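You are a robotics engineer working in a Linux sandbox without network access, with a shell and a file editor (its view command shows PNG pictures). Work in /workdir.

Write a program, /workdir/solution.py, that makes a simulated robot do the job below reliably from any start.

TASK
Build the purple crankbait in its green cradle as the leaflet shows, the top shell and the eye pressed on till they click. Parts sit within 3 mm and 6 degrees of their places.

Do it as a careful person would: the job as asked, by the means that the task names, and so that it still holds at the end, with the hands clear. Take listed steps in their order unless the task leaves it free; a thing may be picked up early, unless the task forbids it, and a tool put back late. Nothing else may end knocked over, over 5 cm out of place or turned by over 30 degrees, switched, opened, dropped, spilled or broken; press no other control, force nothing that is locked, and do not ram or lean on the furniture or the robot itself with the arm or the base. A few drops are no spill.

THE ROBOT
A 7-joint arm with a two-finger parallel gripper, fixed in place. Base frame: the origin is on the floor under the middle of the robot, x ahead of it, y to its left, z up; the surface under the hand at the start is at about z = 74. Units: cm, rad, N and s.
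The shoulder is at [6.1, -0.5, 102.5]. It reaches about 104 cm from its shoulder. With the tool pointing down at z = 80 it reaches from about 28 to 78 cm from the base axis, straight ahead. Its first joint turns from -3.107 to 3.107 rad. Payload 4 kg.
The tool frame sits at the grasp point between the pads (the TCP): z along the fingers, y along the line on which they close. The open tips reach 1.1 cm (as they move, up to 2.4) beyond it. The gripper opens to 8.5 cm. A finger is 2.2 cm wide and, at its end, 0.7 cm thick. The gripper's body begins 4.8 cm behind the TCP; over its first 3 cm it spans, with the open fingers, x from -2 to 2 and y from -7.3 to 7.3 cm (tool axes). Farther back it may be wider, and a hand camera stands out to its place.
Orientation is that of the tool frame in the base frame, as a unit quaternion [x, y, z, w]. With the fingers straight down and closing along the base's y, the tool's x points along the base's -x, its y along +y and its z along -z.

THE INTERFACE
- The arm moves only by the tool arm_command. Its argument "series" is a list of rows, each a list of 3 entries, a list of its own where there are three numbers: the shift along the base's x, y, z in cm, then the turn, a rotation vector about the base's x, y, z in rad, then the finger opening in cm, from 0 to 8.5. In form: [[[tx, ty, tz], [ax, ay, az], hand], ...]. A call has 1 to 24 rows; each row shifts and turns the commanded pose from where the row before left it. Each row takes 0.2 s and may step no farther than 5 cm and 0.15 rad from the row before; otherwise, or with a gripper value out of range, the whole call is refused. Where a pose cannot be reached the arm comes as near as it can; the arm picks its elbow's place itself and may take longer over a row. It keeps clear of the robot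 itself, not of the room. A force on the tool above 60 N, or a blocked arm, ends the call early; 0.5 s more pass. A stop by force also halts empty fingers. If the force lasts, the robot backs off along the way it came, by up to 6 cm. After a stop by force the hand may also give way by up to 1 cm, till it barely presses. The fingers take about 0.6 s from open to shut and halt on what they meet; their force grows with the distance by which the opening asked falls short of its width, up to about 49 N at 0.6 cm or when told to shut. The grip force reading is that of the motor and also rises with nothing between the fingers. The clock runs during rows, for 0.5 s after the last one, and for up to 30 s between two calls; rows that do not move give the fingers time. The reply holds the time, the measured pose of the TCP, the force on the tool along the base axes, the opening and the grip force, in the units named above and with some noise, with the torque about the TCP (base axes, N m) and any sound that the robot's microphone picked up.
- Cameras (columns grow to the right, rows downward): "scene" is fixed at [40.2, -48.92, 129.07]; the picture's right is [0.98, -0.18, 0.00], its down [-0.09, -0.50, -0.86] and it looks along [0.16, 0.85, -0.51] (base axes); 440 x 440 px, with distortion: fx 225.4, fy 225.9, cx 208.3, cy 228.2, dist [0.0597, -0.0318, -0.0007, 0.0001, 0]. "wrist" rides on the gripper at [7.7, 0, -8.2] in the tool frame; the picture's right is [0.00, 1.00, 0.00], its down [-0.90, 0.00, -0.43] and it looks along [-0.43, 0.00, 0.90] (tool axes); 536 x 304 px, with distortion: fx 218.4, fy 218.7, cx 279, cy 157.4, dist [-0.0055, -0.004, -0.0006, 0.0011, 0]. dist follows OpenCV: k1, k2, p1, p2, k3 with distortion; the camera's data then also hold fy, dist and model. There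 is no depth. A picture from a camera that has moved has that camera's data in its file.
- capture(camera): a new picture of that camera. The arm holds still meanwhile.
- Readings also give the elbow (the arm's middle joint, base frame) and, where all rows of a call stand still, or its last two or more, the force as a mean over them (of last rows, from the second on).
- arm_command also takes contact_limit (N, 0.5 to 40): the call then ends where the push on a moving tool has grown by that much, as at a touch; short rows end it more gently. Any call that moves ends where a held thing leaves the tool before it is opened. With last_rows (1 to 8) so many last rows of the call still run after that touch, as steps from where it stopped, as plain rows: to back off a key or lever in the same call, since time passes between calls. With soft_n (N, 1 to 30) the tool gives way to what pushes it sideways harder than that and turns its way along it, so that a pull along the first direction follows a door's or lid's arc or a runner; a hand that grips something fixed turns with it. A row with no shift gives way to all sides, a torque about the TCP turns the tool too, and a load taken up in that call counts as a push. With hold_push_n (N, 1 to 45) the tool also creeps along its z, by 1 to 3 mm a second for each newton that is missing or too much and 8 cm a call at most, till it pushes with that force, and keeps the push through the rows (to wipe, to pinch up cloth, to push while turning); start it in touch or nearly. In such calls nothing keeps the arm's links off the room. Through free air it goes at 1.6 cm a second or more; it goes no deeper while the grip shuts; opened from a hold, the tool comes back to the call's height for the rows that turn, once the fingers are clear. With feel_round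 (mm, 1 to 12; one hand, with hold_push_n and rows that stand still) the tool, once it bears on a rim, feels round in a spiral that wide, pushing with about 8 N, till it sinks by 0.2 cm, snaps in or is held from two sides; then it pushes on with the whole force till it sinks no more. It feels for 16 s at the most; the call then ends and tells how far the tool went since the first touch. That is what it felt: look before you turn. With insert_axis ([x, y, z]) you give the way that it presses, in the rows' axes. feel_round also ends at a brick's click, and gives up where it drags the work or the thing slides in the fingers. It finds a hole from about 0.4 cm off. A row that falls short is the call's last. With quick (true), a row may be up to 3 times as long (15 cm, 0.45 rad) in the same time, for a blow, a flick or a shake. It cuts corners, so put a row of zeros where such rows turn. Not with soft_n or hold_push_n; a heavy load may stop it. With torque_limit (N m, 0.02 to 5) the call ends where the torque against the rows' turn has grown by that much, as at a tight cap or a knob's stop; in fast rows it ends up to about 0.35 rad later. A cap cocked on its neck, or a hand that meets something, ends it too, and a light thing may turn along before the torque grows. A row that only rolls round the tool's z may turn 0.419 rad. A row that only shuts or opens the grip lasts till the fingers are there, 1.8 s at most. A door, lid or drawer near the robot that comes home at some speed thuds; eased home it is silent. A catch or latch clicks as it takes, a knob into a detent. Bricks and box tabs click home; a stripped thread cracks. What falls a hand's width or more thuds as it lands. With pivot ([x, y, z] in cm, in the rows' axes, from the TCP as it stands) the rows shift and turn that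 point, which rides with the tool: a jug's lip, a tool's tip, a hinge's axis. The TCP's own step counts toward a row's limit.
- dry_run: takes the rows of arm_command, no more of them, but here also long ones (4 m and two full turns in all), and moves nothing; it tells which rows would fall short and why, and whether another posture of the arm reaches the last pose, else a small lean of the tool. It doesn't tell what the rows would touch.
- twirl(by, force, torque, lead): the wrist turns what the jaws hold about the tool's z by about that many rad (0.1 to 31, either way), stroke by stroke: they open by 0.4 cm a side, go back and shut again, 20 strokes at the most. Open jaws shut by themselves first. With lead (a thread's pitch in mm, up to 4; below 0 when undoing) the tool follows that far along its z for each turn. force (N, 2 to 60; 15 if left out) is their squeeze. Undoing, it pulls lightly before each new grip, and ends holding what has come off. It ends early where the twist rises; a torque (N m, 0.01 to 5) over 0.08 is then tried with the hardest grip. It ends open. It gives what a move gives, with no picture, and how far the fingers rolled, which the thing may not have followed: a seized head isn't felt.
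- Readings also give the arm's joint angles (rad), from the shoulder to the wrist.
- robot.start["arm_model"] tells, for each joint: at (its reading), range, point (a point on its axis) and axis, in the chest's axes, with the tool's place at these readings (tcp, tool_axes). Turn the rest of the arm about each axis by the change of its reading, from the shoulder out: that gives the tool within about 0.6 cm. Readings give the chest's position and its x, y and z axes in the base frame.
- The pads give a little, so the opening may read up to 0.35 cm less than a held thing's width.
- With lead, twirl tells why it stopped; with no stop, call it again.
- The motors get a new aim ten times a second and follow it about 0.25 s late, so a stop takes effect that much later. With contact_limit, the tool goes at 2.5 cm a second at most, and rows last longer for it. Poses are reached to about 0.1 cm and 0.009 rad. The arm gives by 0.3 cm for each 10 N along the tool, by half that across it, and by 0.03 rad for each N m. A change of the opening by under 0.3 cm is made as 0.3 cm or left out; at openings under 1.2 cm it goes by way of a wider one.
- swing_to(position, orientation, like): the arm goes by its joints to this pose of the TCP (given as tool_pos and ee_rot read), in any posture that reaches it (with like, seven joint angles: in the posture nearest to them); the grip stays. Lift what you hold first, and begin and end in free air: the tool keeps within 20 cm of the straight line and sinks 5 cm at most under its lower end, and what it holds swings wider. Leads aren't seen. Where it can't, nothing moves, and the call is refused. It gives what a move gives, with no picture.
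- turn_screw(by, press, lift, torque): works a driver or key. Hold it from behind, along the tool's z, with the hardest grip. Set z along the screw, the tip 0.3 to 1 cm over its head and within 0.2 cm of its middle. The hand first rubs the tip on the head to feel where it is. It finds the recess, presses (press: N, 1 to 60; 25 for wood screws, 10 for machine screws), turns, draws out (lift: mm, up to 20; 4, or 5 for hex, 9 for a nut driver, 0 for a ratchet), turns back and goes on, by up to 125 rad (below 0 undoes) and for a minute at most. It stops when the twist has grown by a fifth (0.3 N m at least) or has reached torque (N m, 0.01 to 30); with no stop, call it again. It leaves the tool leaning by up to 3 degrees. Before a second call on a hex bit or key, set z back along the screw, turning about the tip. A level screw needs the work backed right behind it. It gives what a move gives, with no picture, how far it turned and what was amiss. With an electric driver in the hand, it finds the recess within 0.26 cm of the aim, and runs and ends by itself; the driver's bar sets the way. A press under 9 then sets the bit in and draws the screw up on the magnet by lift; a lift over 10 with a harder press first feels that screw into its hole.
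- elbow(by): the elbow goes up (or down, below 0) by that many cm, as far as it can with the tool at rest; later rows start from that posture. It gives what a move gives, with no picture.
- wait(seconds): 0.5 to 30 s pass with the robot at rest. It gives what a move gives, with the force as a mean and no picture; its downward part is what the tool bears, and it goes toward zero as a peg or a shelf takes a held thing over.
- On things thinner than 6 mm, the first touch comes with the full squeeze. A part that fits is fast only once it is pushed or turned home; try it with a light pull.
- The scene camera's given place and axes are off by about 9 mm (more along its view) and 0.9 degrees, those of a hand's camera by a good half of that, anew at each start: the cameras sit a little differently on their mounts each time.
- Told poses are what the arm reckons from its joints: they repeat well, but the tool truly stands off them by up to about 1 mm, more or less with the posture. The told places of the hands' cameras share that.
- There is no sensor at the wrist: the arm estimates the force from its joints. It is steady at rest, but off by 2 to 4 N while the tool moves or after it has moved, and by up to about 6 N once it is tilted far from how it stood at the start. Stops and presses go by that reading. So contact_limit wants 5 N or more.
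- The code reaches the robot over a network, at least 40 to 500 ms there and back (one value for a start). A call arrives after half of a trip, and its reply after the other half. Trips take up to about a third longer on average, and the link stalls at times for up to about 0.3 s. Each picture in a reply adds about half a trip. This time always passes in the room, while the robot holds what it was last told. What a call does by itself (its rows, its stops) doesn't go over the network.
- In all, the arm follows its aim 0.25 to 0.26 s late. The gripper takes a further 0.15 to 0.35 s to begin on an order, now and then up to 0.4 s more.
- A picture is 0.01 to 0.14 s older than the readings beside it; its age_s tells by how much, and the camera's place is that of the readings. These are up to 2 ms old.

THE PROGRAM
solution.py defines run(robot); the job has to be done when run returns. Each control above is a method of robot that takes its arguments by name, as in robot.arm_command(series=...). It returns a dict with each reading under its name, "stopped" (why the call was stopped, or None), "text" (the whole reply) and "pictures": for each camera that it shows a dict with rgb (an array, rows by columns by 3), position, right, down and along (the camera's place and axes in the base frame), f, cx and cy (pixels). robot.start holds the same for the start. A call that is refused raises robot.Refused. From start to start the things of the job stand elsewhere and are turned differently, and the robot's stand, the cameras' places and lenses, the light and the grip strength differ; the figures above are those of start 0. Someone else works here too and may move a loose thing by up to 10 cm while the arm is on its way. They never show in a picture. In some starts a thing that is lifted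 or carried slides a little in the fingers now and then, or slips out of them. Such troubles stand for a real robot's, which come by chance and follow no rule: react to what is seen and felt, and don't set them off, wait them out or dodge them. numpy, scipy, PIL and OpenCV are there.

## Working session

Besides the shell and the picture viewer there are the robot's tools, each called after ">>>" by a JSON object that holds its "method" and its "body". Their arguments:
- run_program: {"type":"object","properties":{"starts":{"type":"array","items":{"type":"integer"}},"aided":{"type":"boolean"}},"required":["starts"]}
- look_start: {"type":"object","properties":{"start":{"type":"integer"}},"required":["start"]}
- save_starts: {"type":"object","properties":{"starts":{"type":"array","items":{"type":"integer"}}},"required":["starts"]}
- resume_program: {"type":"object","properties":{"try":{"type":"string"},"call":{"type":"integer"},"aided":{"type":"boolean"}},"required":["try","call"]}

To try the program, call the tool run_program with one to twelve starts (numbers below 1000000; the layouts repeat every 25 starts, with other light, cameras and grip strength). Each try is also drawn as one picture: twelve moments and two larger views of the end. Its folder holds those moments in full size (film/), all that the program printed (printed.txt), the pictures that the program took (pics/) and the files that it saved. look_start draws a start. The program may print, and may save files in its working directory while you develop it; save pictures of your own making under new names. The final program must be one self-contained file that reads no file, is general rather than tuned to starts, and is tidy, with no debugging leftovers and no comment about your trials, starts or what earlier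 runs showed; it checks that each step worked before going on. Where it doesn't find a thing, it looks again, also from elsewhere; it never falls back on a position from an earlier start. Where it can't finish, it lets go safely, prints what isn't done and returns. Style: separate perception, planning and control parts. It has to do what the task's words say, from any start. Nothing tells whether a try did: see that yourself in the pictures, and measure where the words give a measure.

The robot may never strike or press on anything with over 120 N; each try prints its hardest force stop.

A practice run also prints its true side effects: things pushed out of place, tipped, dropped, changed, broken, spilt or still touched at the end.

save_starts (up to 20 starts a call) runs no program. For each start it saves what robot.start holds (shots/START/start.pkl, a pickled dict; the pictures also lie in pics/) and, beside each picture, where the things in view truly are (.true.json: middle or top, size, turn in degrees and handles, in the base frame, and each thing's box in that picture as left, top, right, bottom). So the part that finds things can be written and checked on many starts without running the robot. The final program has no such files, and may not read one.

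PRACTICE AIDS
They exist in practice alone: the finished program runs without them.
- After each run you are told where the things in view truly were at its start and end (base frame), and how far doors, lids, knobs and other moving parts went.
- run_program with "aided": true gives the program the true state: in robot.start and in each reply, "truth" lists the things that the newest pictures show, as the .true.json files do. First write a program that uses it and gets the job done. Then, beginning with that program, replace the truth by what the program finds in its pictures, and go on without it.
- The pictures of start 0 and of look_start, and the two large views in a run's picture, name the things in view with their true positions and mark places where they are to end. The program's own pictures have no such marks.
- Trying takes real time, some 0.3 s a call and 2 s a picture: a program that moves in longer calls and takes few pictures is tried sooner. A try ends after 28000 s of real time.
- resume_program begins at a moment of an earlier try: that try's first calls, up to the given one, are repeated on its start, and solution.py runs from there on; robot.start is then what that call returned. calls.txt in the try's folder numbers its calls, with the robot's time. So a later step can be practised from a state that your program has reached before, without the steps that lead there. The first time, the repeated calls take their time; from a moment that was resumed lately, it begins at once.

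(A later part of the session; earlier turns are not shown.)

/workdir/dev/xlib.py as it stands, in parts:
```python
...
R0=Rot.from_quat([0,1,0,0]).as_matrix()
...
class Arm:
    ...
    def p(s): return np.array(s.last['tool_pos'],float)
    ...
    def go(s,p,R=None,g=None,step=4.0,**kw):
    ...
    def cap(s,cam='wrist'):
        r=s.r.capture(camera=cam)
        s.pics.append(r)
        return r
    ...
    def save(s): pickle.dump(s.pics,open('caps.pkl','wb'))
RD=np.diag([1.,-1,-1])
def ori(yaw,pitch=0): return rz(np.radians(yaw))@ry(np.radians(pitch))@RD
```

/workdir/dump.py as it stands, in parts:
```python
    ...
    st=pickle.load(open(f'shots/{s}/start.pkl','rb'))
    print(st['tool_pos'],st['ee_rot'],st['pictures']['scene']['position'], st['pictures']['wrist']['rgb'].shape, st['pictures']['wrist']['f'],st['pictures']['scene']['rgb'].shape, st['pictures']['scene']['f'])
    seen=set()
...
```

View /tmp/m0.png

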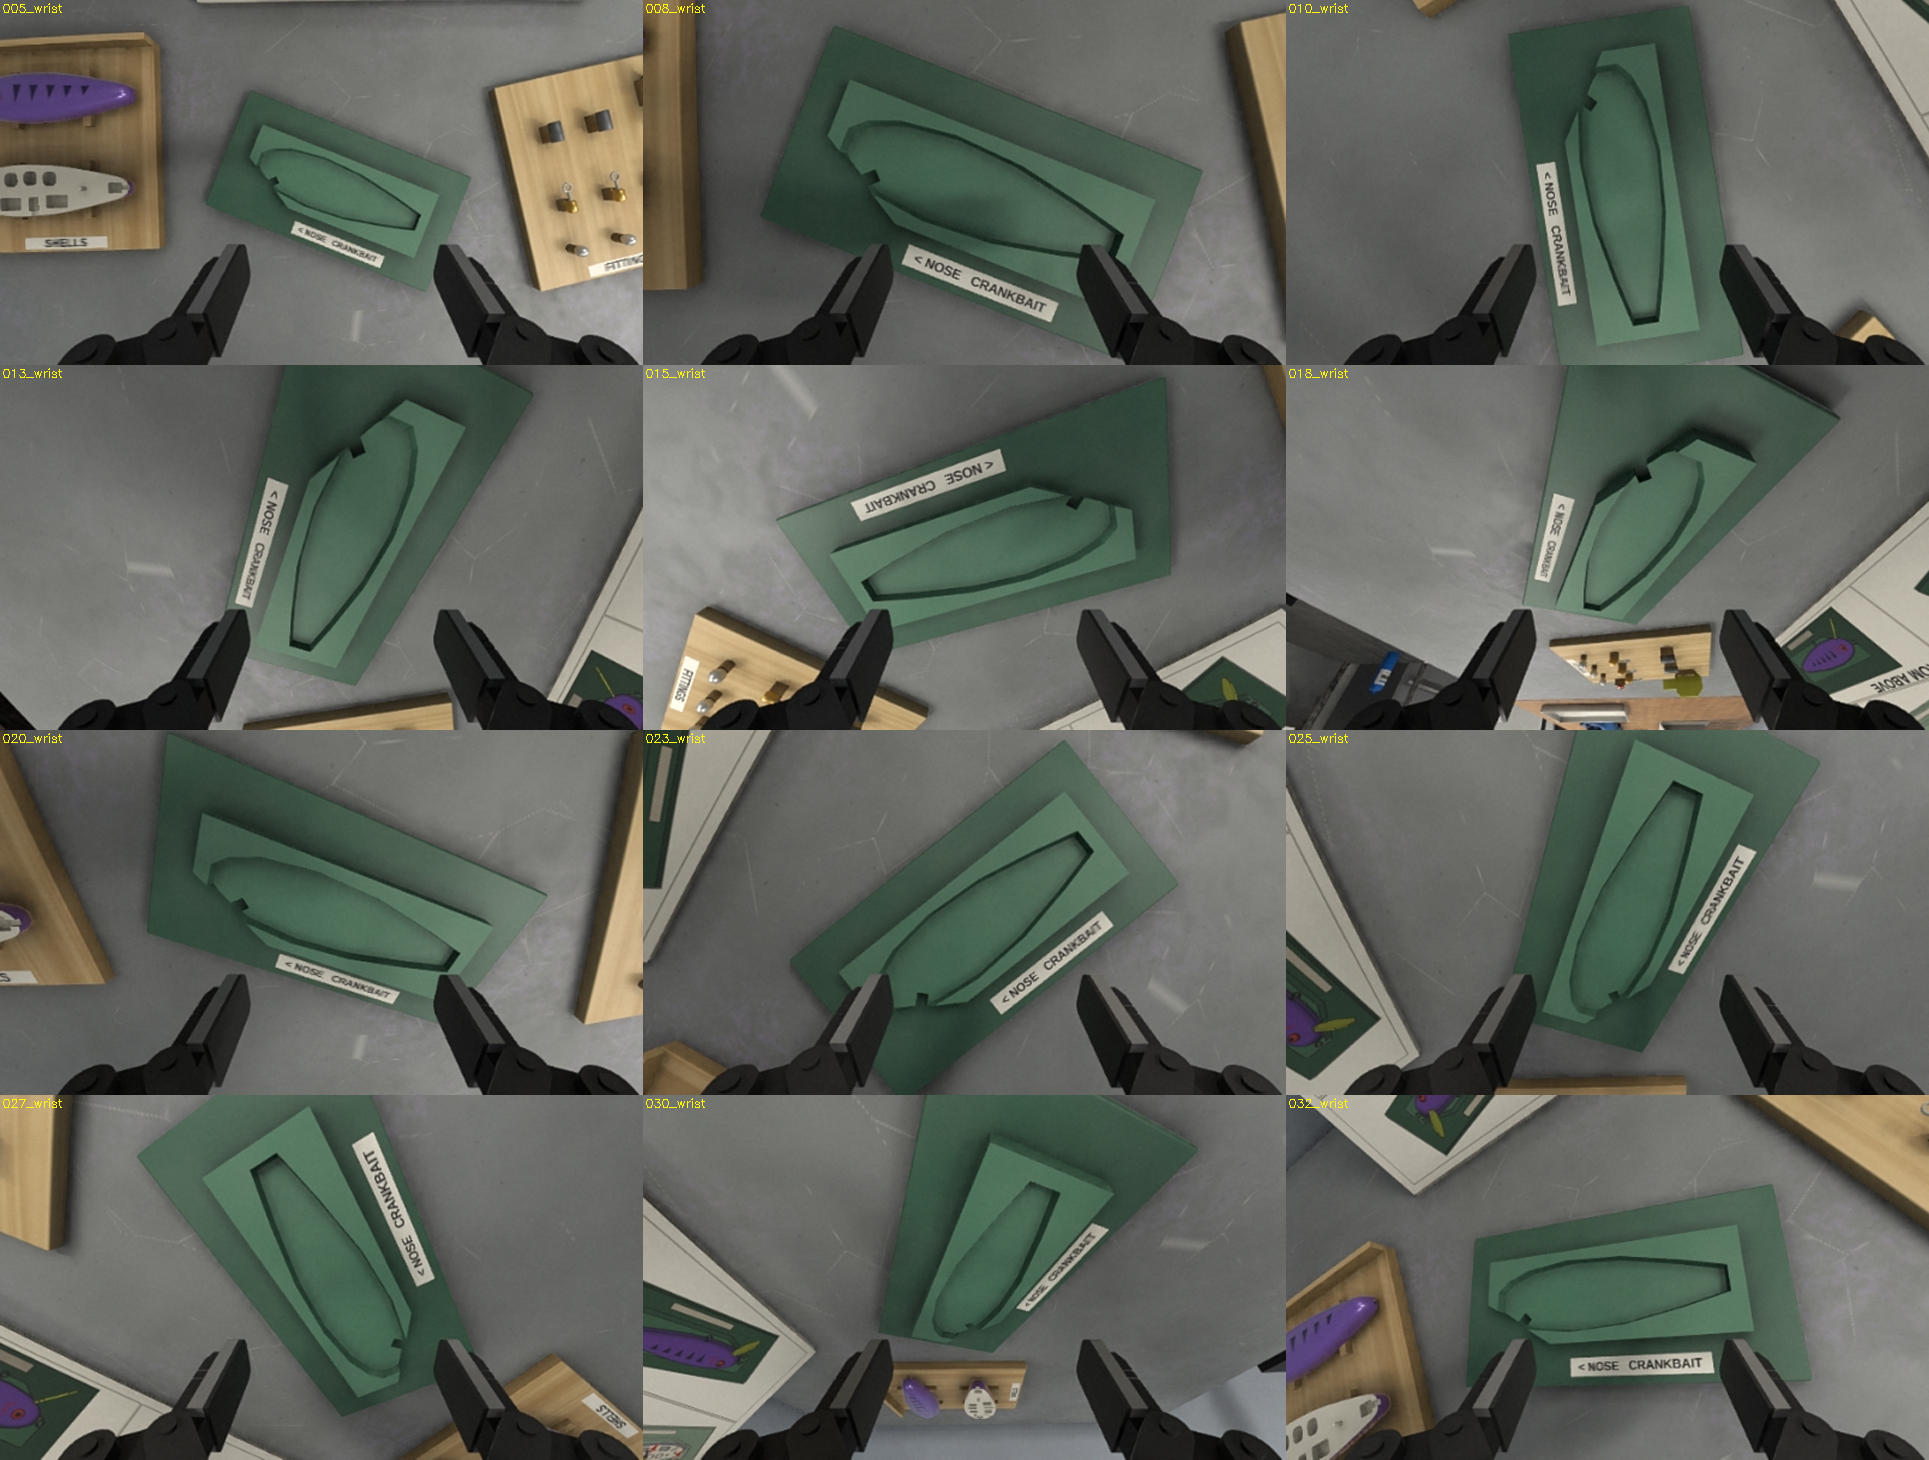

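View /tmp/m1.png

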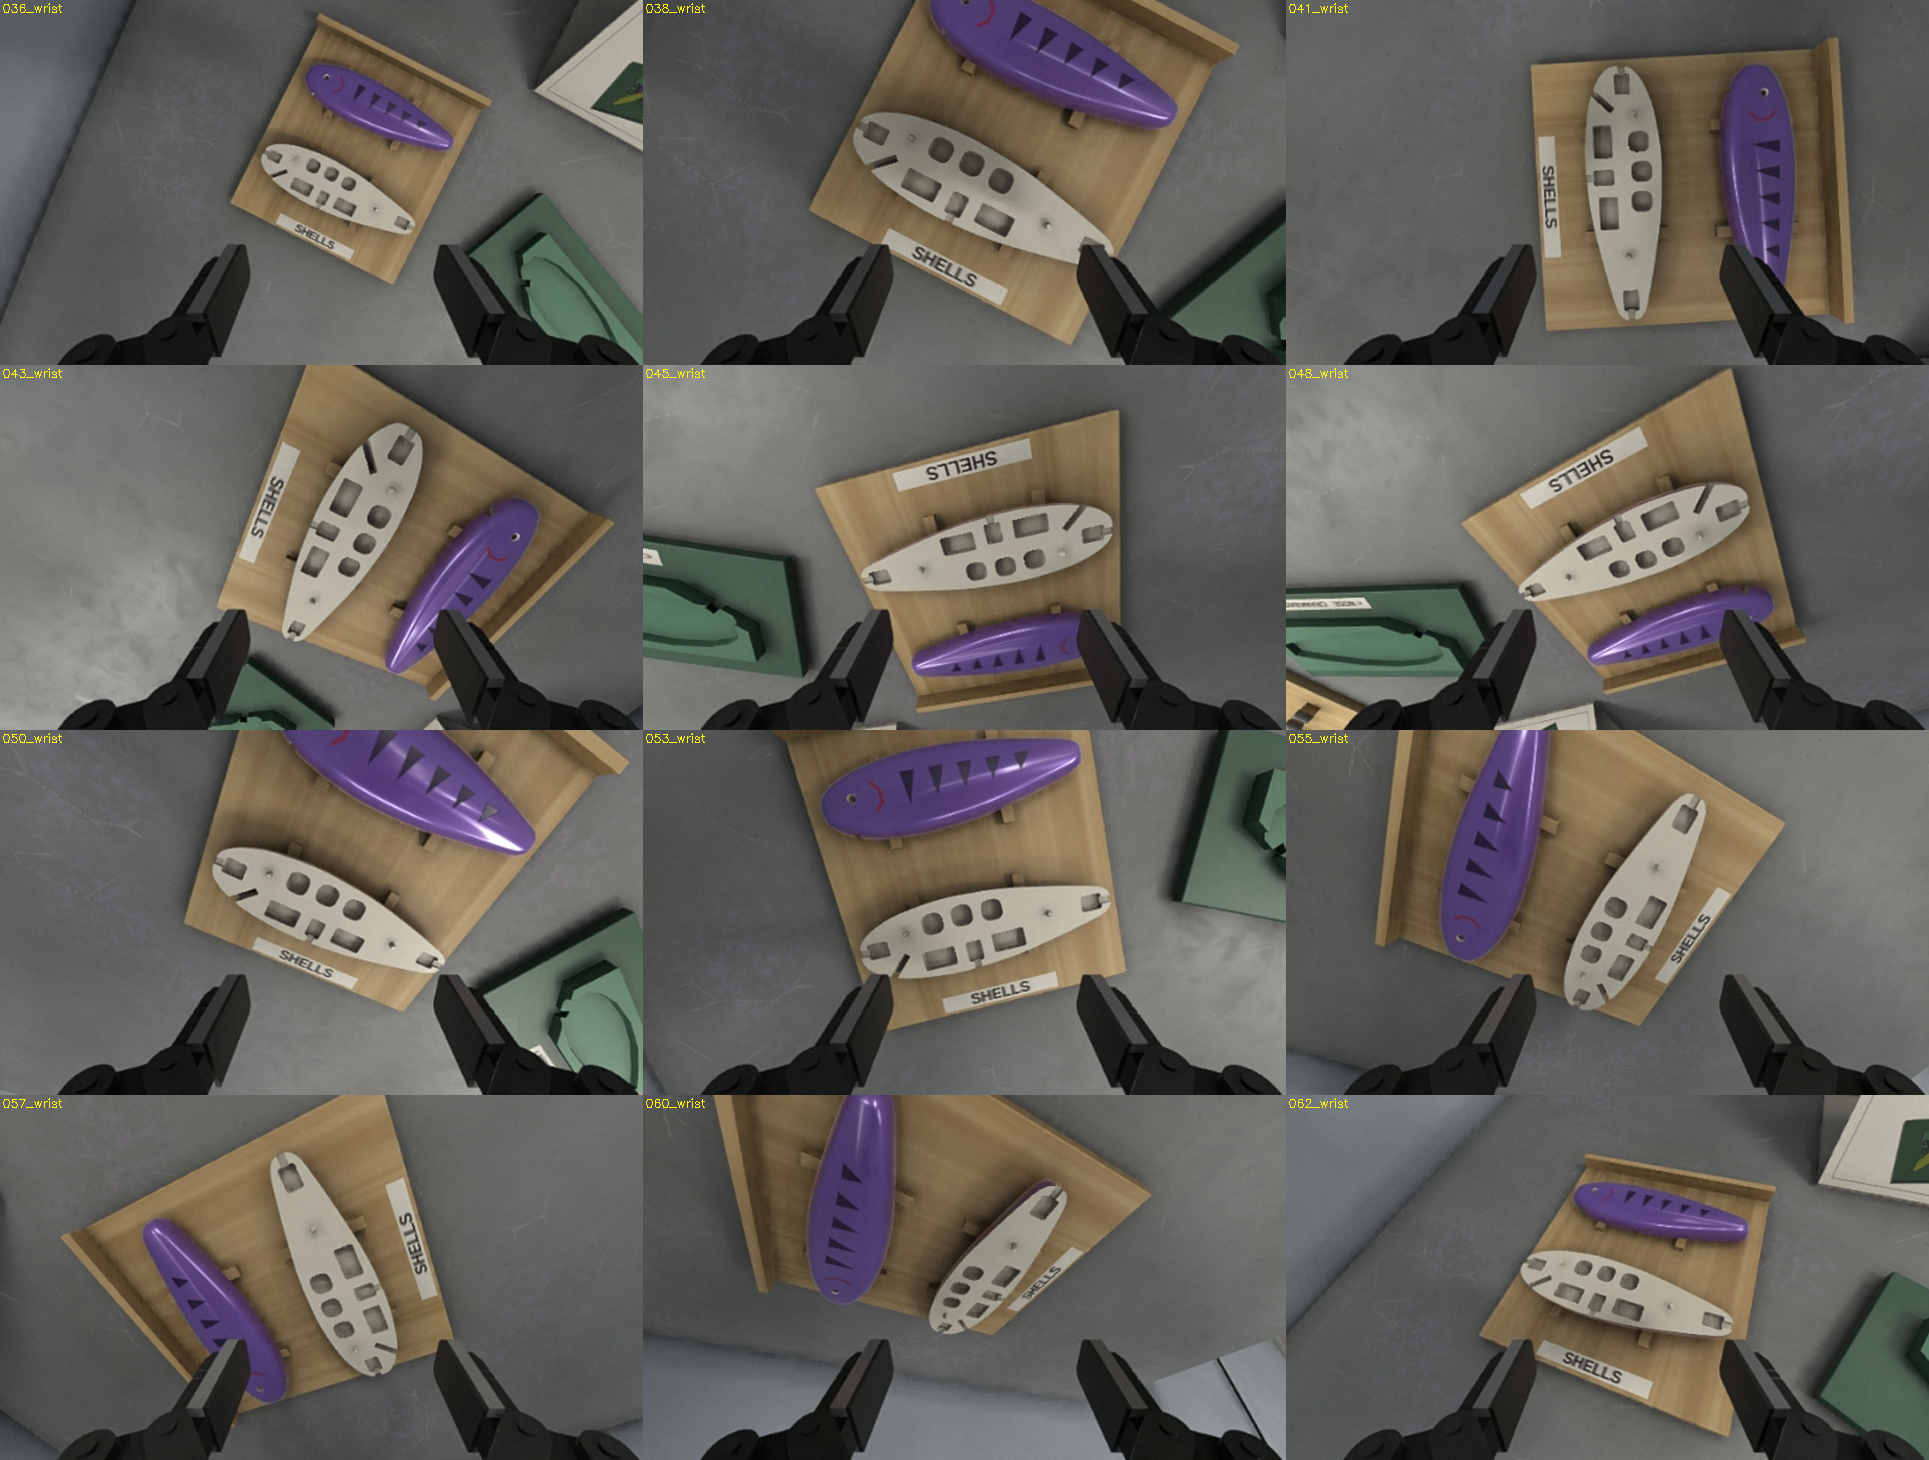

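View /tmp/m3.png

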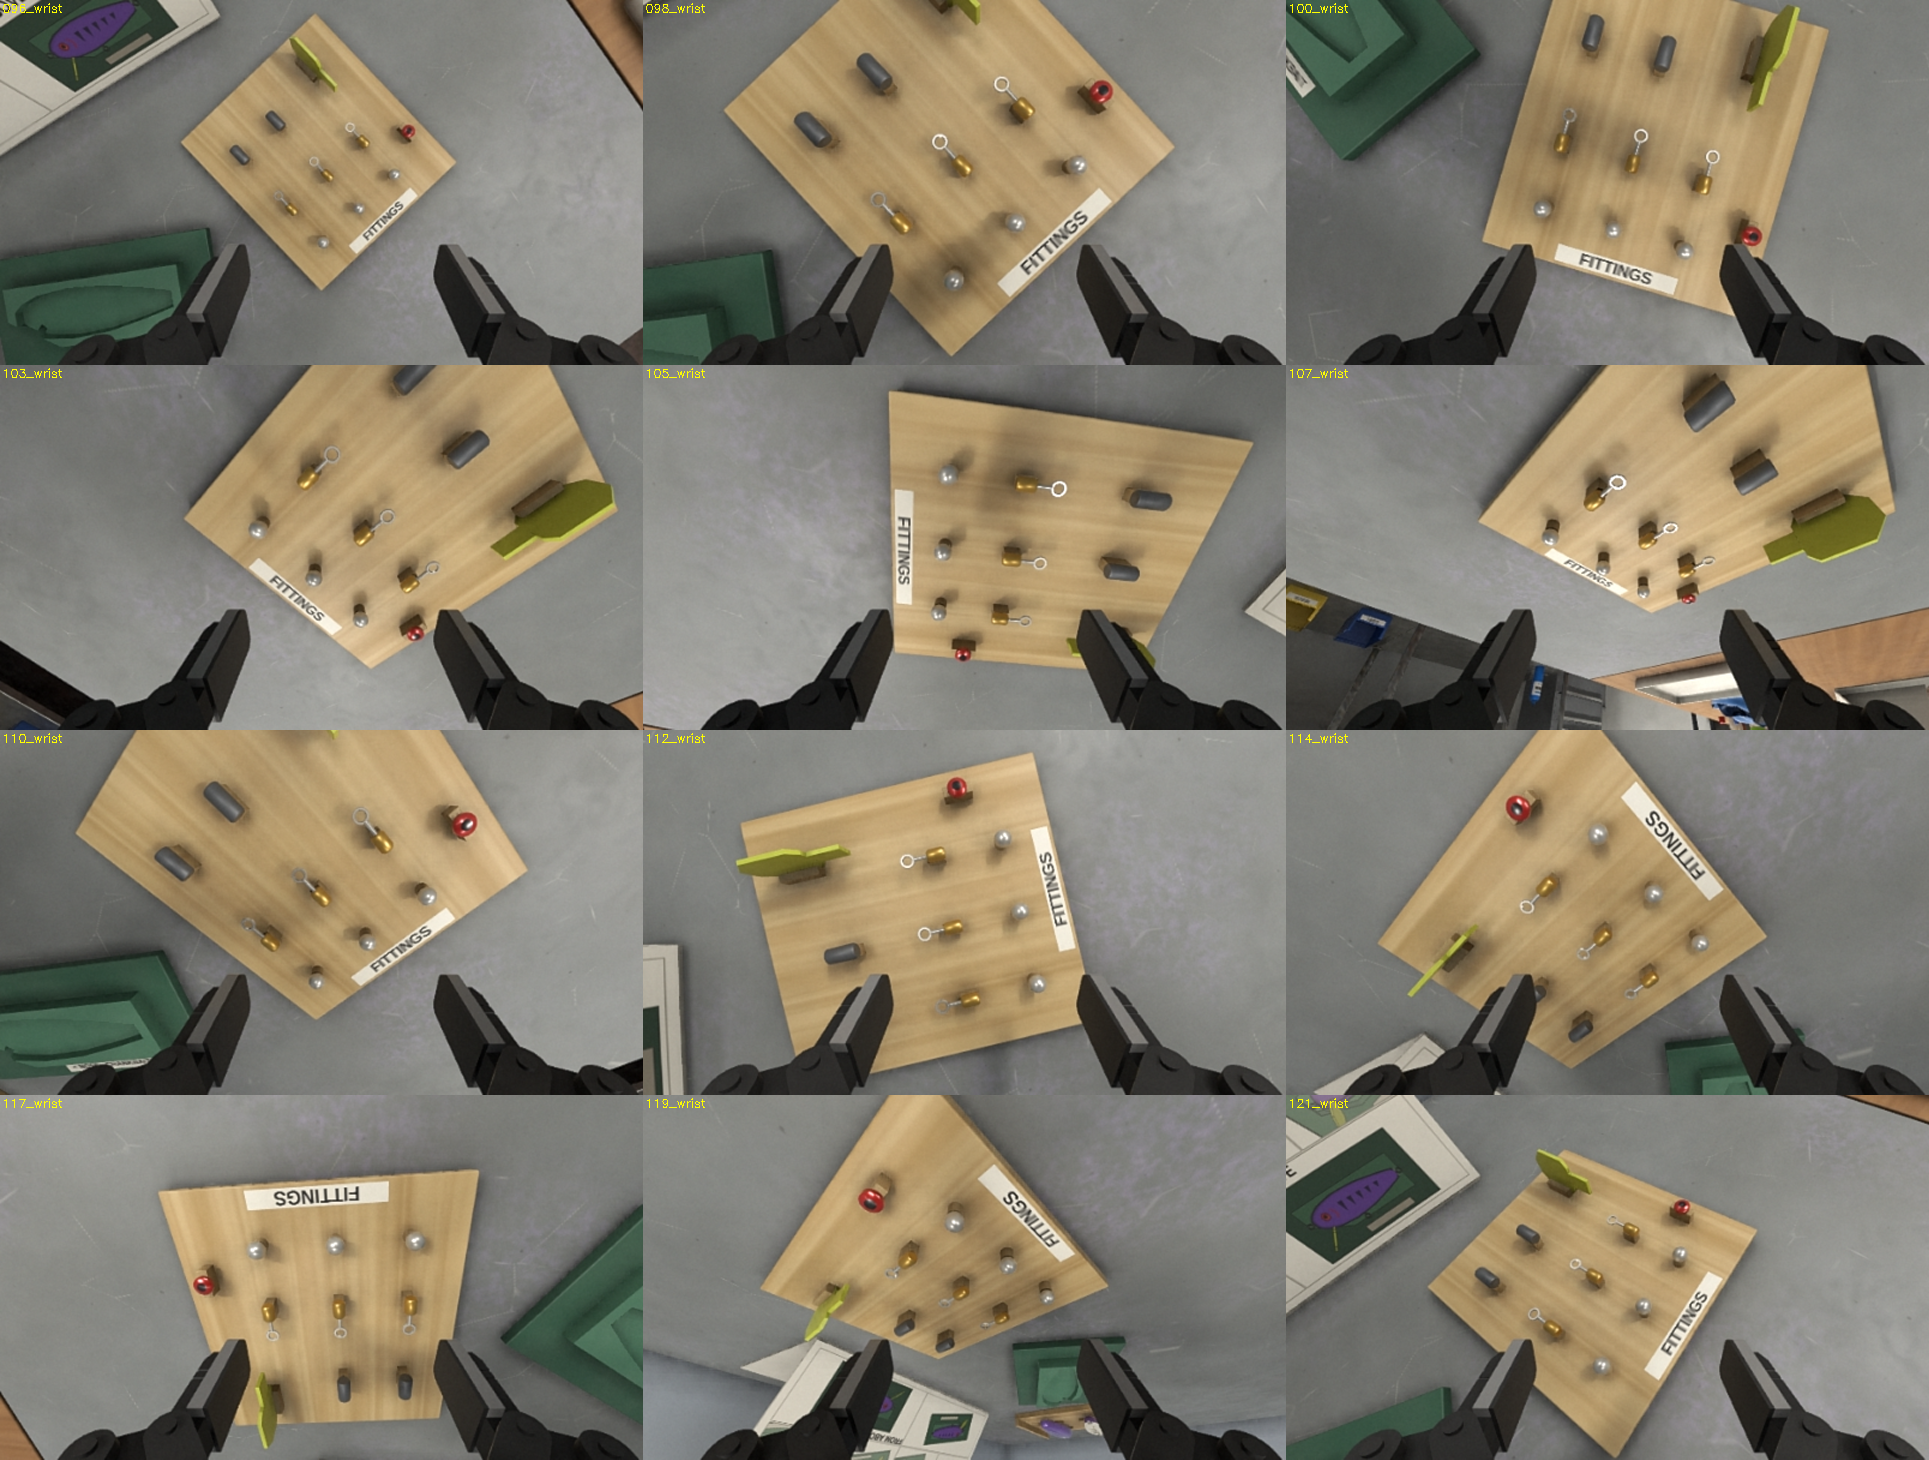

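```bash
cd /workdir; cat > dev/off.py <<'E'
import numpy as np, cv2, pickle
from scipy.spatial.transform import Rotation as Rot
class V:
    def __init__(s,p,c=np.zeros(6)):
        s.rgb=np.asarray(p['rgb']); s.pic=p
        R=np.array([p['right'],p['down'],p['along']],float).T
        u,_,vt=np.linalg.svd(R); s.R0=u@vt; s.p0=np.array(p['position'],float)
        s.K=np.array([[p['f'],0,p['cx']],[0,p['fy'],p['cy']],[0,0,1.]]); s.K0=s.K.copy(); s.d=np.array(p['dist'],float); s.set(c)
    def set(s,c):
        s.R=s.R0@Rot.from_rotvec(c[3:6]).as_matrix(); s.p=s.p0+s.R0@c[:3]
        if len(c)>6:
            s.K=s.K0+np.array([[c[6],0,c[8]],[0,c[7],c[9]],[0,0,0]])
    def proj(s,X):
        q=(np.asarray(X,float)-s.p)@s.R; z=np.maximum(q[...,2],1e-3); x=q[...,0]/z; y=q[...,1]/z
        r=np.minimum(x*x+y*y,4); k=s.d; f=1+k[0]*r+k[1]*r*r
        return np.stack([(x*f+2*k[2]*x*y+k[3]*(r+2*x*x))*s.K[0,0]+s.K[0,2],(y*f+k[2]*(r+2*y*y)+2*k[3]*x*y)*s.K[1,1]+s.K[1,2]],-1)
    def ray(s,uv):
        n=cv2.undistortPoints(np.asarray(uv,float).reshape(-1,1,2),s.K,s.d).reshape(-1,2)
        d=np.c_[n,np.ones(len(n))]@s.R.T; return d/np.linalg.norm(d,axis=1)[:,None]
    def ortho(s,o,ex,ey,xr,yr,res):
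        xs=np.arange(xr[0],xr[1],res); ys=np.arange(yr[1],yr[0],-res)
        X=np.array(o)+xs[None,:,None]*np.array(ex)+ys[:,None,None]*np.array(ey)
        uv=s.proj(X).astype(np.float32)
        m=np.ones(s.rgb.shape[:2],np.uint8); m[198:,:215]=0; m[198:,355:]=0
        return cv2.remap(s.rgb,uv[...,0],uv[...,1],cv2.INTER_CUBIC), cv2.remap(m,uv[...,0],uv[...,1],cv2.INTER_NEAREST)>0
def tri(ps,ds):
    A=sum(np.eye(3)-np.outer(d,d) for d in ds); b=sum((np.eye(3)-np.outer(d,d))@p for p,d in zip(ps,ds))
    return np.linalg.solve(A,b)
def grid(im,xr,yr,res,step=1):
    im=np.ascontiguousarray(im.astype(np.uint8))
    for x in np.arange(np.ceil(xr[0]),xr[1],step):
        u=int(round((x-xr[0])/res)); cv2.putText(im,'%g'%x,(u-5,12),0,0.4,(255,255,0),1)
        for y in np.arange(np.ceil(yr[0]),yr[1],step):
            v=int(round((yr[1]-y)/res)); cv2.drawMarker(im,(u,v),(255,0,0),cv2.MARKER_CROSS,5,1)
    for y in np.arange(np.ceil(yr[0]),yr[1],step):
        v=int(round((yr[1]-y)/res)); cv2.putText(im,'%g'%y,(0,v+4),0,0.4,(255,255,0),1)
    return im
E
cat > dev/ba.py <<'E'
import sys; sys.path.insert(0,'dev')
from off import *
from scipy.optimize import least_squares
caps=pickle.load(open('runs/004_start21/caps.pkl','rb'))
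vs=[V(c['pictures']['wrist']) for c in caps]
sift=cv2.SIFT_create(contrastThreshold=0.02,enable_precise_upscale=True)
m=np.full((304,536),255,np.uint8); m[195:,:218]=0; m[195:,352:]=0
F=[sift.detectAndCompute(cv2.cvtColor(v.rgb,cv2.COLOR_RGB2GRAY),m) for v in vs]
P=[np.array([k.pt for k in f[0]]) for f in F]; S=[np.array([k.size for k in f[0]]) for f in F]
bf=cv2.BFMatcher(); M=[]
def epi(a,b,da,db):
    t=b.p-a.p; n=np.cross(da,db); e=n@t
    return e/np.sqrt(np.sum(np.cross(t,da)**2,1)+np.sum(np.cross(t,db)**2,1))*218
for i in range(len(vs)):
    for j in range(i):
        if not 2<np.linalg.norm(vs[i].p-vs[j].p)<25: continue
        g=np.array([(a.queryIdx,a.trainIdx) for a,b in bf.knnMatch(F[i][1],F[j][1],k=2) if a.distance<0.7*b.distance and S[i][a.queryIdx]<8])
        if len(g)<5: continue
        e=epi(vs[i],vs[j],vs[i].ray(P[i][g[:,0]]),vs[j].ray(P[j][g[:,1]])); g=g[abs(e)<15]
        if len(g)>4: M.append((i,j,g))
print(len(M),sum(len(x[2]) for x in M))
def res(c):
    for v in vs: v.set(c)
    D=[v.ray(p) for v,p in zip(vs,P)]
    return np.concatenate([epi(vs[i],vs[j],D[i][g[:,0]],D[j][g[:,1]]) for i,j,g in M])
for n in (6,10):
    r=least_squares(res,np.zeros(n),loss='soft_l1',f_scale=0.3,x_scale='jac')
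    r=least_squares(res,r.x,loss='cauchy',f_scale=0.3,x_scale='jac')
    print(np.round(r.x,4).tolist(),np.median(abs(r.fun)),np.median(abs(res(np.zeros(n)))),r.cost)
E
python3 dev/ba.py; for s in 0 1 2 21; do python3 -c "
import json;d=json.load(open('shots/$s/pics/000_wrist.json'));print({k:d[k] for k in ('f','fy','cx','cy','dist')})"; done
```

```text
438 7910
[-0.3349, -0.2182, -0.256, -0.0004, 0.0011, -0.0006] 0.27422259032980495 2.060566080283276 589.4959522566488
[-0.3578, -0.2208, -0.1997, -0.0003, -0.0012, -0.0006, -0.3024, -0.394, -0.8087, -0.0625] 0.270763337093205 2.060566080283276 587.1352278925638
{'f': 218.4, 'fy': 218.7, 'cx': 279.0, 'cy': 157.4, 'dist': [-0.0055, -0.004, -0.0006, 0.0011, 0]}
{'f': 218.4, 'fy': 218.7, 'cx': 279.0, 'cy': 157.4, 'dist': [-0.0055, -0.004, -0.0006, 0.0011, 0]}
{'f': 218.4, 'fy': 218.7, 'cx': 279.0, 'cy': 157.4, 'dist': [-0.0055, -0.004, -0.0006, 0.0011, 0]}
{'f': 218.4, 'fy': 218.7, 'cx': 279.0, 'cy': 157.4, 'dist': [-0.0055, -0.004, -0.0006, 0.0011, 0]}
```

```bash
cd /workdir; cat > dev/o1.py <<'E'
import sys; sys.path.insert(0,'dev')
from off import *
caps=pickle.load(open('runs/004_start21/caps.pkl','rb'))
C=np.array([-0.3349, -0.2182, -0.256, -0.0004, 0.0011, -0.0006])
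vs=[V(c['pictures']['wrist'],C) for c in caps]
def fr(yaw): a=np.radians(yaw); return np.array([np.cos(a),np.sin(a),0]),np.array([-np.sin(a),np.cos(a),0])
def avg(ids,o,yaw,xr,yr,res):
    ex,ey=fr(yaw); A=0;W=0
    for i in ids:
        im,m=vs[i].ortho(o,ex,ey,xr,yr,res); A=A+im*m[...,None].astype(float); W=W+m[...,None]
    return A/np.maximum(W,1)
def sweep(ids,o,yaw,xr,yr,zs):
    ex,ey=fr(yaw); out=[]
    for z in zs:
        L=[]
        for i in ids:
            im,m=vs[i].ortho([o[0],o[1],z],ex,ey,xr,yr,0.04)
            if m.all():
                g=im.astype(np.float32).mean(2); g=g-cv2.GaussianBlur(g,(0,0),5); L.append((g/np.linalg.norm(g)).ravel())
        L=np.array(L); n=len(L); out.append(((L@L.T).sum()-n)/max(n*n-n,1))
    return round(zs[int(np.argmax(out))],2),round(max(out),2),n
if __name__=='__main__':
    zs=np.arange(74,78,0.02); c=(55.7,-4.8)
    print('label',sweep(range(12),c,-116,(-4,4),(-5.8,-4.6),zs))
    print('plate corner',sweep(range(12),c,-116,(-13,-11),(4,7),zs))
    print('block top',sweep(range(12),c,-116,(5,10),(2.5,4),zs))
    print('floor',sweep(range(12),c,-116,(-6.5,-5),(-2,-1),zs))
    print('shell',sweep(range(12,24),(58.2,24.1),-93,(-4,3),(-2,2),zs))
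    print('shell label',sweep(range(12,24),(62.7,23.9),-93,(-3,3),(-10.8,-9),zs))
    print('fit label',sweep(range(36,48),(55.7,-33.5),-82,(-3,3),(-10.8,-9),zs))
    for x in (-6.2,-4.6,-2.6,-0.8,1,2.6,4.4): print('top',x,sweep(range(12,36),(67.7,23.6),-93,(x-.7,x+.7),(-1,1.3),zs))
    xr,yr,res=(-13.5,13.5),(-7.5,7.5),1/60
    a=grid(np.clip(avg([1,2,7,0],[55.7,-4.8,76.4],-116,xr,yr,res)*1.4,0,255),xr,yr,res)
    xr,yr,res=(-9,9),(-3,3),1/90
    b=grid(avg(range(13,22),[58.2,24.1,77.2],-93,xr,yr,res),xr,yr,res)
    c=grid(avg([24,25,26],[67.7,23.6,77.15],-93,xr,yr,res),xr,yr,res)
    cv2.imwrite('/tmp/a.png',np.vstack([a,b,c])[...,::-1])
E
python3 dev/o1.py
```

```text
label (np.float64(75.3), np.float32(0.82), 7)
plate corner (np.float64(75.1), np.float32(0.56), 4)
block top (np.float64(76.48), np.float32(0.86), 9)
floor (np.float64(75.86), np.float32(0.87), 12)
shell (np.float64(77.28), np.float32(0.88), 12)
shell label (np.float64(75.3), np.float32(0.89), 9)
fit label (np.float64(75.3), np.float32(0.91), 8)
top -6.2 (np.float64(77.26), np.float32(0.73), 19)
top -4.6 (np.float64(77.32), np.float32(0.62), 19)
top -2.6 (np.float64(77.34), np.float32(0.9), 20)
top -0.8 (np.float64(77.34), np.float32(0.8), 22)
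top 1 (np.float64(77.32), np.float32(0.66), 22)
top 2.6 (np.float64(77.32), np.float32(0.46), 23)
top 4.4 (np.float64(77.32), np.float32(0.22), 22)
```

View /tmp/a.png

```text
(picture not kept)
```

```bash
cd /workdir; cat > dev/o2.py <<'E'
import sys; sys.path.insert(0,'dev')
from o1 import *
import json
ex,ey=fr(8.3); ez=np.array([0,0,1.])
rows=[]
def best(o,n):
    sc=[]
    for i,v in enumerate(vs):
        uv=v.proj(np.array(o)); d=v.p-o
        if (np.array(o)-v.p)@v.R[:,2]>0 and 20<uv[0]<516 and 20<uv[1]<195: sc.append((abs(d@n)/(d@d),i))
    return [i for _,i in sorted(sc)[::-1]]
o=np.array([62.6,-38,77.2]); xr,yr,res=(-4,4),(-3,3),1/60
rows.append(np.hstack([grid(vs[i].ortho(o+ey*0.15*np.sign((vs[i].p-o)@ey),ex,ez,xr,yr,res)[0],xr,yr,res) for i in best(o,ey)[:3]]))
r=[]
for o,n in [([53.2,-27.8,76.5],ey),([53.9,-32.7,76.5],ez),([59.8,-26.8,76.7],ey),([47.7,-28.6,76.5],ey),([51.9,-42.1,76.5],ey),([51.9,-42.1,76.5],ex),([51.9,-42.1,76.5],ez),([53.9,-32.7,76.5],ex)]:
    o=np.array(o); v=vs[best(o,n)[0]]; d=o-v.p; d/=np.linalg.norm(d); e1=np.cross(d,ez); e1/=np.linalg.norm(e1); e2=np.cross(e1,d)
    if n is ez: e1,e2=ex,ey
    print(np.degrees(np.arcsin(d[2])))
    r.append(grid(v.ortho(o,e1,e2,(-2,2),(-2,2),1/90)[0],(-2,2),(-2,2),1/90))
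rows+= [np.hstack(r[:4]),np.hstack(r[4:])]
cv2.imwrite('/tmp/a.png',np.vstack(rows)[...,::-1])
# layout of fittings in board frame
import glob
A=[]
for s in range(25):
    T={}
    for c in ('scene','wrist'):
        for t in json.load(open(f'shots/{s}/pics/000_{c}.true.json'))['things']: T[(t['name'],tuple(t['centre']))]=t
    T=list(T.values()); b=[t for t in T if t['name']=='fittings board']
    P=[t for t in T if t['name'] in ('rattle ball','lead ballast','brass swivel','diving lip','crankbait eye')]
    if b and len(P)==10:
        e1,e2=fr(b[0]['yaw']); L=sorted([(t['name'],(np.array(t['centre'])-b[0]['centre'])@e1,(np.array(t['centre'])-b[0]['centre'])@e2) for t in P]); A.append([l[1:] for l in L])
A=np.array(A); print(len(A))
for l,m,s in zip(L,A.mean(0),A.std(0)): print(l[0],m.round(2),s.round(2))
E
python3 dev/o2.py
```

```text
-31.138671240733057
-80.60884260559556
-63.522610739196196
-35.21224650863206
-29.082359435792846
-51.55123469472813
-70.52333527278593
-36.1295356554226
11
brass swivel [-6.02 -1.64] [0.03 0.05]
brass swivel [-1.03 -1.67] [0.04 0.05]
brass swivel [ 3.97 -1.67] [0.04 0.03]
crankbait eye [ 7.96 -5.01] [0.04 0.05]
diving lip [5.5 6.2] [0.05 0.03]
lead ballast [-6.02  5.02] [0.05 0.06]
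lead ballast [-1.01  5.02] [0.05 0.05]
rattle ball [-6.05 -7.18] [0.03 0.04]
rattle ball [-1.04 -7.18] [0.05 0.04]
rattle ball [ 3.96 -7.21] [0.04 0.04]
```

View /tmp/a.png

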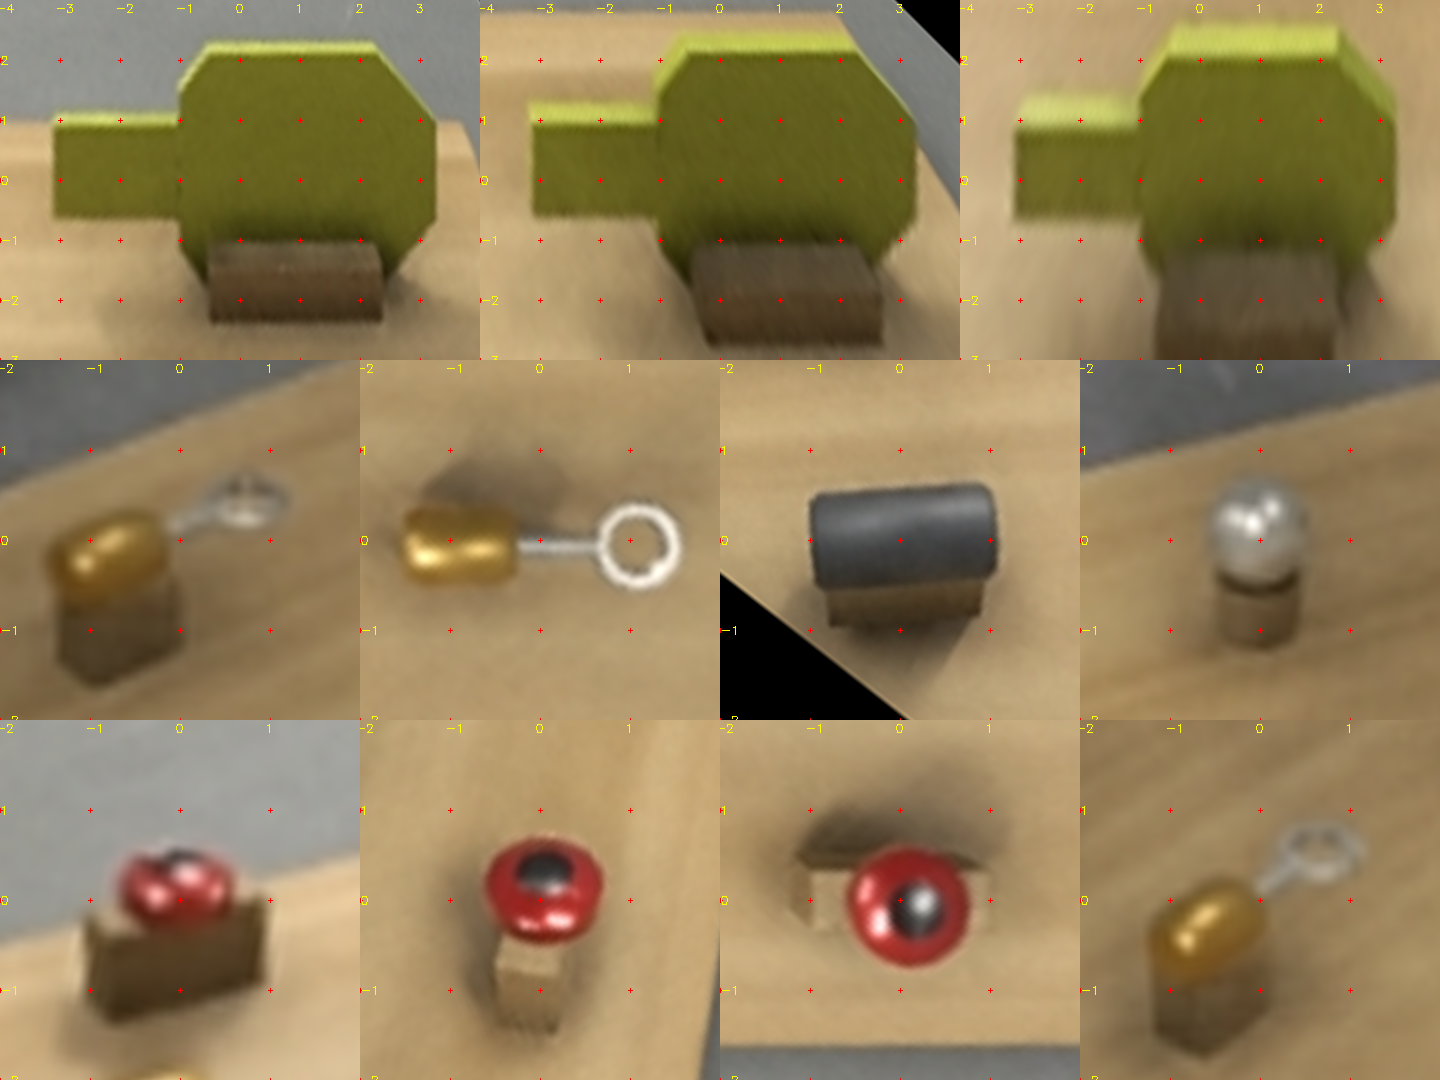

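```bash
cd /workdir; cat > dev/x3.py <<'E'
def run(robot):
    np.set_printoptions(suppress=True,precision=3,linewidth=150)
    a=Arm(robot)
    print(robot.start['joint angles'])
    r=robot.swing_to(position=[48,0,100],orientation=list(Rot.from_matrix(ori(0)).as_quat()),like=[0,0.3,0,1.6,0,1.2,0]); a.last=r
    print(r['text'])
    for yaw in (90,150,175,190,100,0,-90,-150,-190,-100,0):
        a.go([55,0,88],ori(yaw)); print(yaw,a.last['joint angles'])
    d=robot.dry_run(series=[[[30,0,0],[0,0,0],8.5]]); print(d)
    d=robot.dry_run(series=[[[3,0,0],[0,0,0],8.5]]); print(d)
    a.go([42,10,80],ori(0))
    for k in range(4): a.go([42,10,80],ori(0))
    print('zero moves')
    for k in range(4):
        a.last=robot.arm_command(series=[[[0,0,0],[0,0,0],8.5]]); print(a.p,Rot.from_matrix(a.R@RD.T).as_rotvec(),a.last['time_s'])
    print('small moves')
    for k in range(6):
        a.last=robot.arm_command(series=[[[0.03 if k<3 else -0.03,0,0],[0,0,0],8.5]]); print(a.p,Rot.from_matrix(a.R@RD.T).as_rotvec())
    for k in range(6):
        a.last=robot.arm_command(series=[[[0,0,0.3 if k<3 else -0.3],[0,0,0],8.5]]); print(a.p,Rot.from_matrix(a.R@RD.T).as_rotvec())
    for g in (8.5,7,6,5,3,2,1.2,0.9,0.3,0):
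        a.go([42,10,77.2],ori(0),g); a.go([42,10,77.2],ori(0),g); a.cap()
        a.last=robot.arm_command(series=[[[0,0,-0.1],[0,0,0],g]]*24,contact_limit=6)
        print('TOUCH',g,a.p,a.last['contact_force'],a.last['finger_gap'],a.last['gripper_force'],a.last['stopped'])
    print(a.last['text'])
    for k in range(3):
        a.last=robot.arm_command(series=[[[0,0,-0.2],[0,0,0],0]]); print(a.p,a.last['contact_force'])
    a.last=robot.arm_command(series=[[[0,0,0],[0,0,0],0]]); print(a.p,a.last['contact_force'])
    a.last=robot.arm_command(series=[[[0,0,2],[0,0,0],0]]); print(a.p,a.last['contact_force'])
    a.save()
E
cat dev/xlib.py dev/x3.py > solution.py
```

```text
(no output)
```

>>> {"method": "run_program", "body": {"starts": [21]}}

```text
start 21: the program ran to its end; ended at 121 s after 80 calls; force stops 0; side effects: none; picture: runs/005_start21/film.png
truly, at the start (base frame, cm): lure cradle middle [55.7, -4.8, 75.2], turned -116.0 degrees; open lure shell middle [58.2, 24.1, 76.7], turned -93.0 degrees; rattle ball middle [47.7, -28.6, 76.5], turned 8.0 degrees; rattle ball middle [48.4, -33.5, 76.5], turned 8.0 degrees; rattle ball middle [49.2, -38.5, 76.5], turned 8.0 degrees; lead ballast middle [59.8, -26.8, 76.7], turned 8.0 degrees; lead ballast middle [60.5, -31.7, 76.7], turned 8.0 degrees; brass swivel middle [53.2, -27.8, 76.5], turned 8.0 degrees; brass swivel middle [53.9, -32.7, 76.5], turned 8.0 degrees; brass swivel middle [54.6, -37.7, 76.5], turned 8.0 degrees; diving lip middle [62.6, -38.0, 77.2], turned 8.0 degrees; top lure shell middle [67.7, 23.6, 76.5], turned -93.0 degrees; crankbait eye middle [51.9, -42.1, 76.3], turned -82.0 degrees; shell board middle [62.7, 23.9, 75.3], turned -93.0 degrees
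truly, at the end (base frame, cm): lure cradle middle [55.7, -4.8, 75.2], turned -116.0 degrees; open lure shell middle [58.2, 24.1, 76.7], turned -93.0 degrees; diving lip middle [62.6, -38.0, 77.2], turned 8.0 degrees; top lure shell middle [67.7, 23.6, 76.5], turned -93.0 degrees; shell board middle [62.7, 23.9, 75.3], turned -93.0 degrees
tool changed by as much as was asked; the commanded pose now lies on the row's line, as far along as the tool got
go [42.  10.  77.2] err [-0.02 -0.04 -0.02] [0.    0.002 0.002] None 96.5 [-1.2, -0.4, -2.1] 1.21
go [42.  10.  77.2] err [ 0.08  0.04 -0.01] [0.    0.002 0.002] None 97.4 [-1.8, 1.1, -1.2] 1.21
TOUCH 1.2 [42.08 10.02 76.39] [-2.0, 0.3, 0.1] 1.21 0.0 stopped in row 10: the force on the tool changed by as much as was asked; the commanded pose now lies on the row's line, as far along as the tool got
go [42.  10.  77.2] err [-0.06 -0.04  0.02] [ 0.    -0.006 -0.004] None 101.7 [0.0, 1.5, -0.4] 0.88
go [42.  10.  77.2] err [-0.01  0.06 -0.02] [0.002 0.004 0.004] None 102.6 [-1.4, 1.5, -1.7] 0.88
TOUCH 0.9 [42.04 10.03 76.4 ] [-2.3, 0.1, 0.8] 0.88 0.1 stopped in row 10: the force on the tool changed by as much as was asked; the commanded pose now lies on the row's line, as far along as the tool got
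go [42.  10.  77.2] err [-0.01  0.02  0.  ] [ 0.002  0.002 -0.004] None 107.0 [-0.1, 0.7, -1.1] 0.24
go [42.  10.  77.2] err [-0.01 -0.01 -0.01] [-0.004 -0.002  0.002] None 108.0 [-0.4, -0.2, -1.2] 0.24
TOUCH 0.3 [42.02  9.99 76.38] [-0.7, 0.4, -0.3] 0.24 0.1 stopped in row 12: the force on the tool changed by as much as was asked; the commanded pose now lies on the row's line, as far along as the tool got
go [42.  10.  77.2] err [ 0.   -0.03 -0.03] [-0.004 -0.002  0.002] None 112.7 [0.1, 1.0, -1.5] 0.0
go [42.  10.  77.2] err [-0.06  0.08  0.06] [0.004 0.004 0.002] None 113.5 [0.0, 1.3, 0.4] 0.0
TOUCH 0 [41.98 10.06 76.36] [-0.6, 0.5, -0.9] 0.0 31.7 stopped in row 13: the force on the tool changed by as much as was asked; the commanded pose now lies on the row's line, as far along as the tool got
time_s: 117.1
tool_pos: [41.98, 10.06, 76.36]
ee_rot: [1.0, 0.001, -0.002, -0.002]
contact_force: [-0.6, 0.5, -0.9]
moment: [-0.24, 0.02, -0.03]
finger_gap: 0.0
gripper_force: 31.7
joint angles: [0.293, 0.639, 0.038, 2.1, -0.07, 0.407, -0.197]
elbow: [30.21, 6.8, 136.21]
joints allow a turn about the tool's z of: [4.014, -4.538]
chest position: [-0.0, 0.01, 102.46]
chest axes: [[1.0, 0.0, 0.0], [0.0, 1.0, 0.0], [0.0, 0.0, 1.0]]
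stopped in row 13: the force on the tool changed by as much as was asked; the commanded pose now lies on the row's line, as far along as the tool got
[41.97 10.06 76.36] [-1.7, 0.2, 3.7]
[41.97 10.06 76.35] [-2.7, -0.2, 8.7]
[41.97 10.06 76.35] [-3.7, -0.5, 13.1]
[41.97 10.06 76.35] [-3.6, -0.5, 13.1]
[41.95 10.01 77.79] [0.1, 0.1, -1.0]
```

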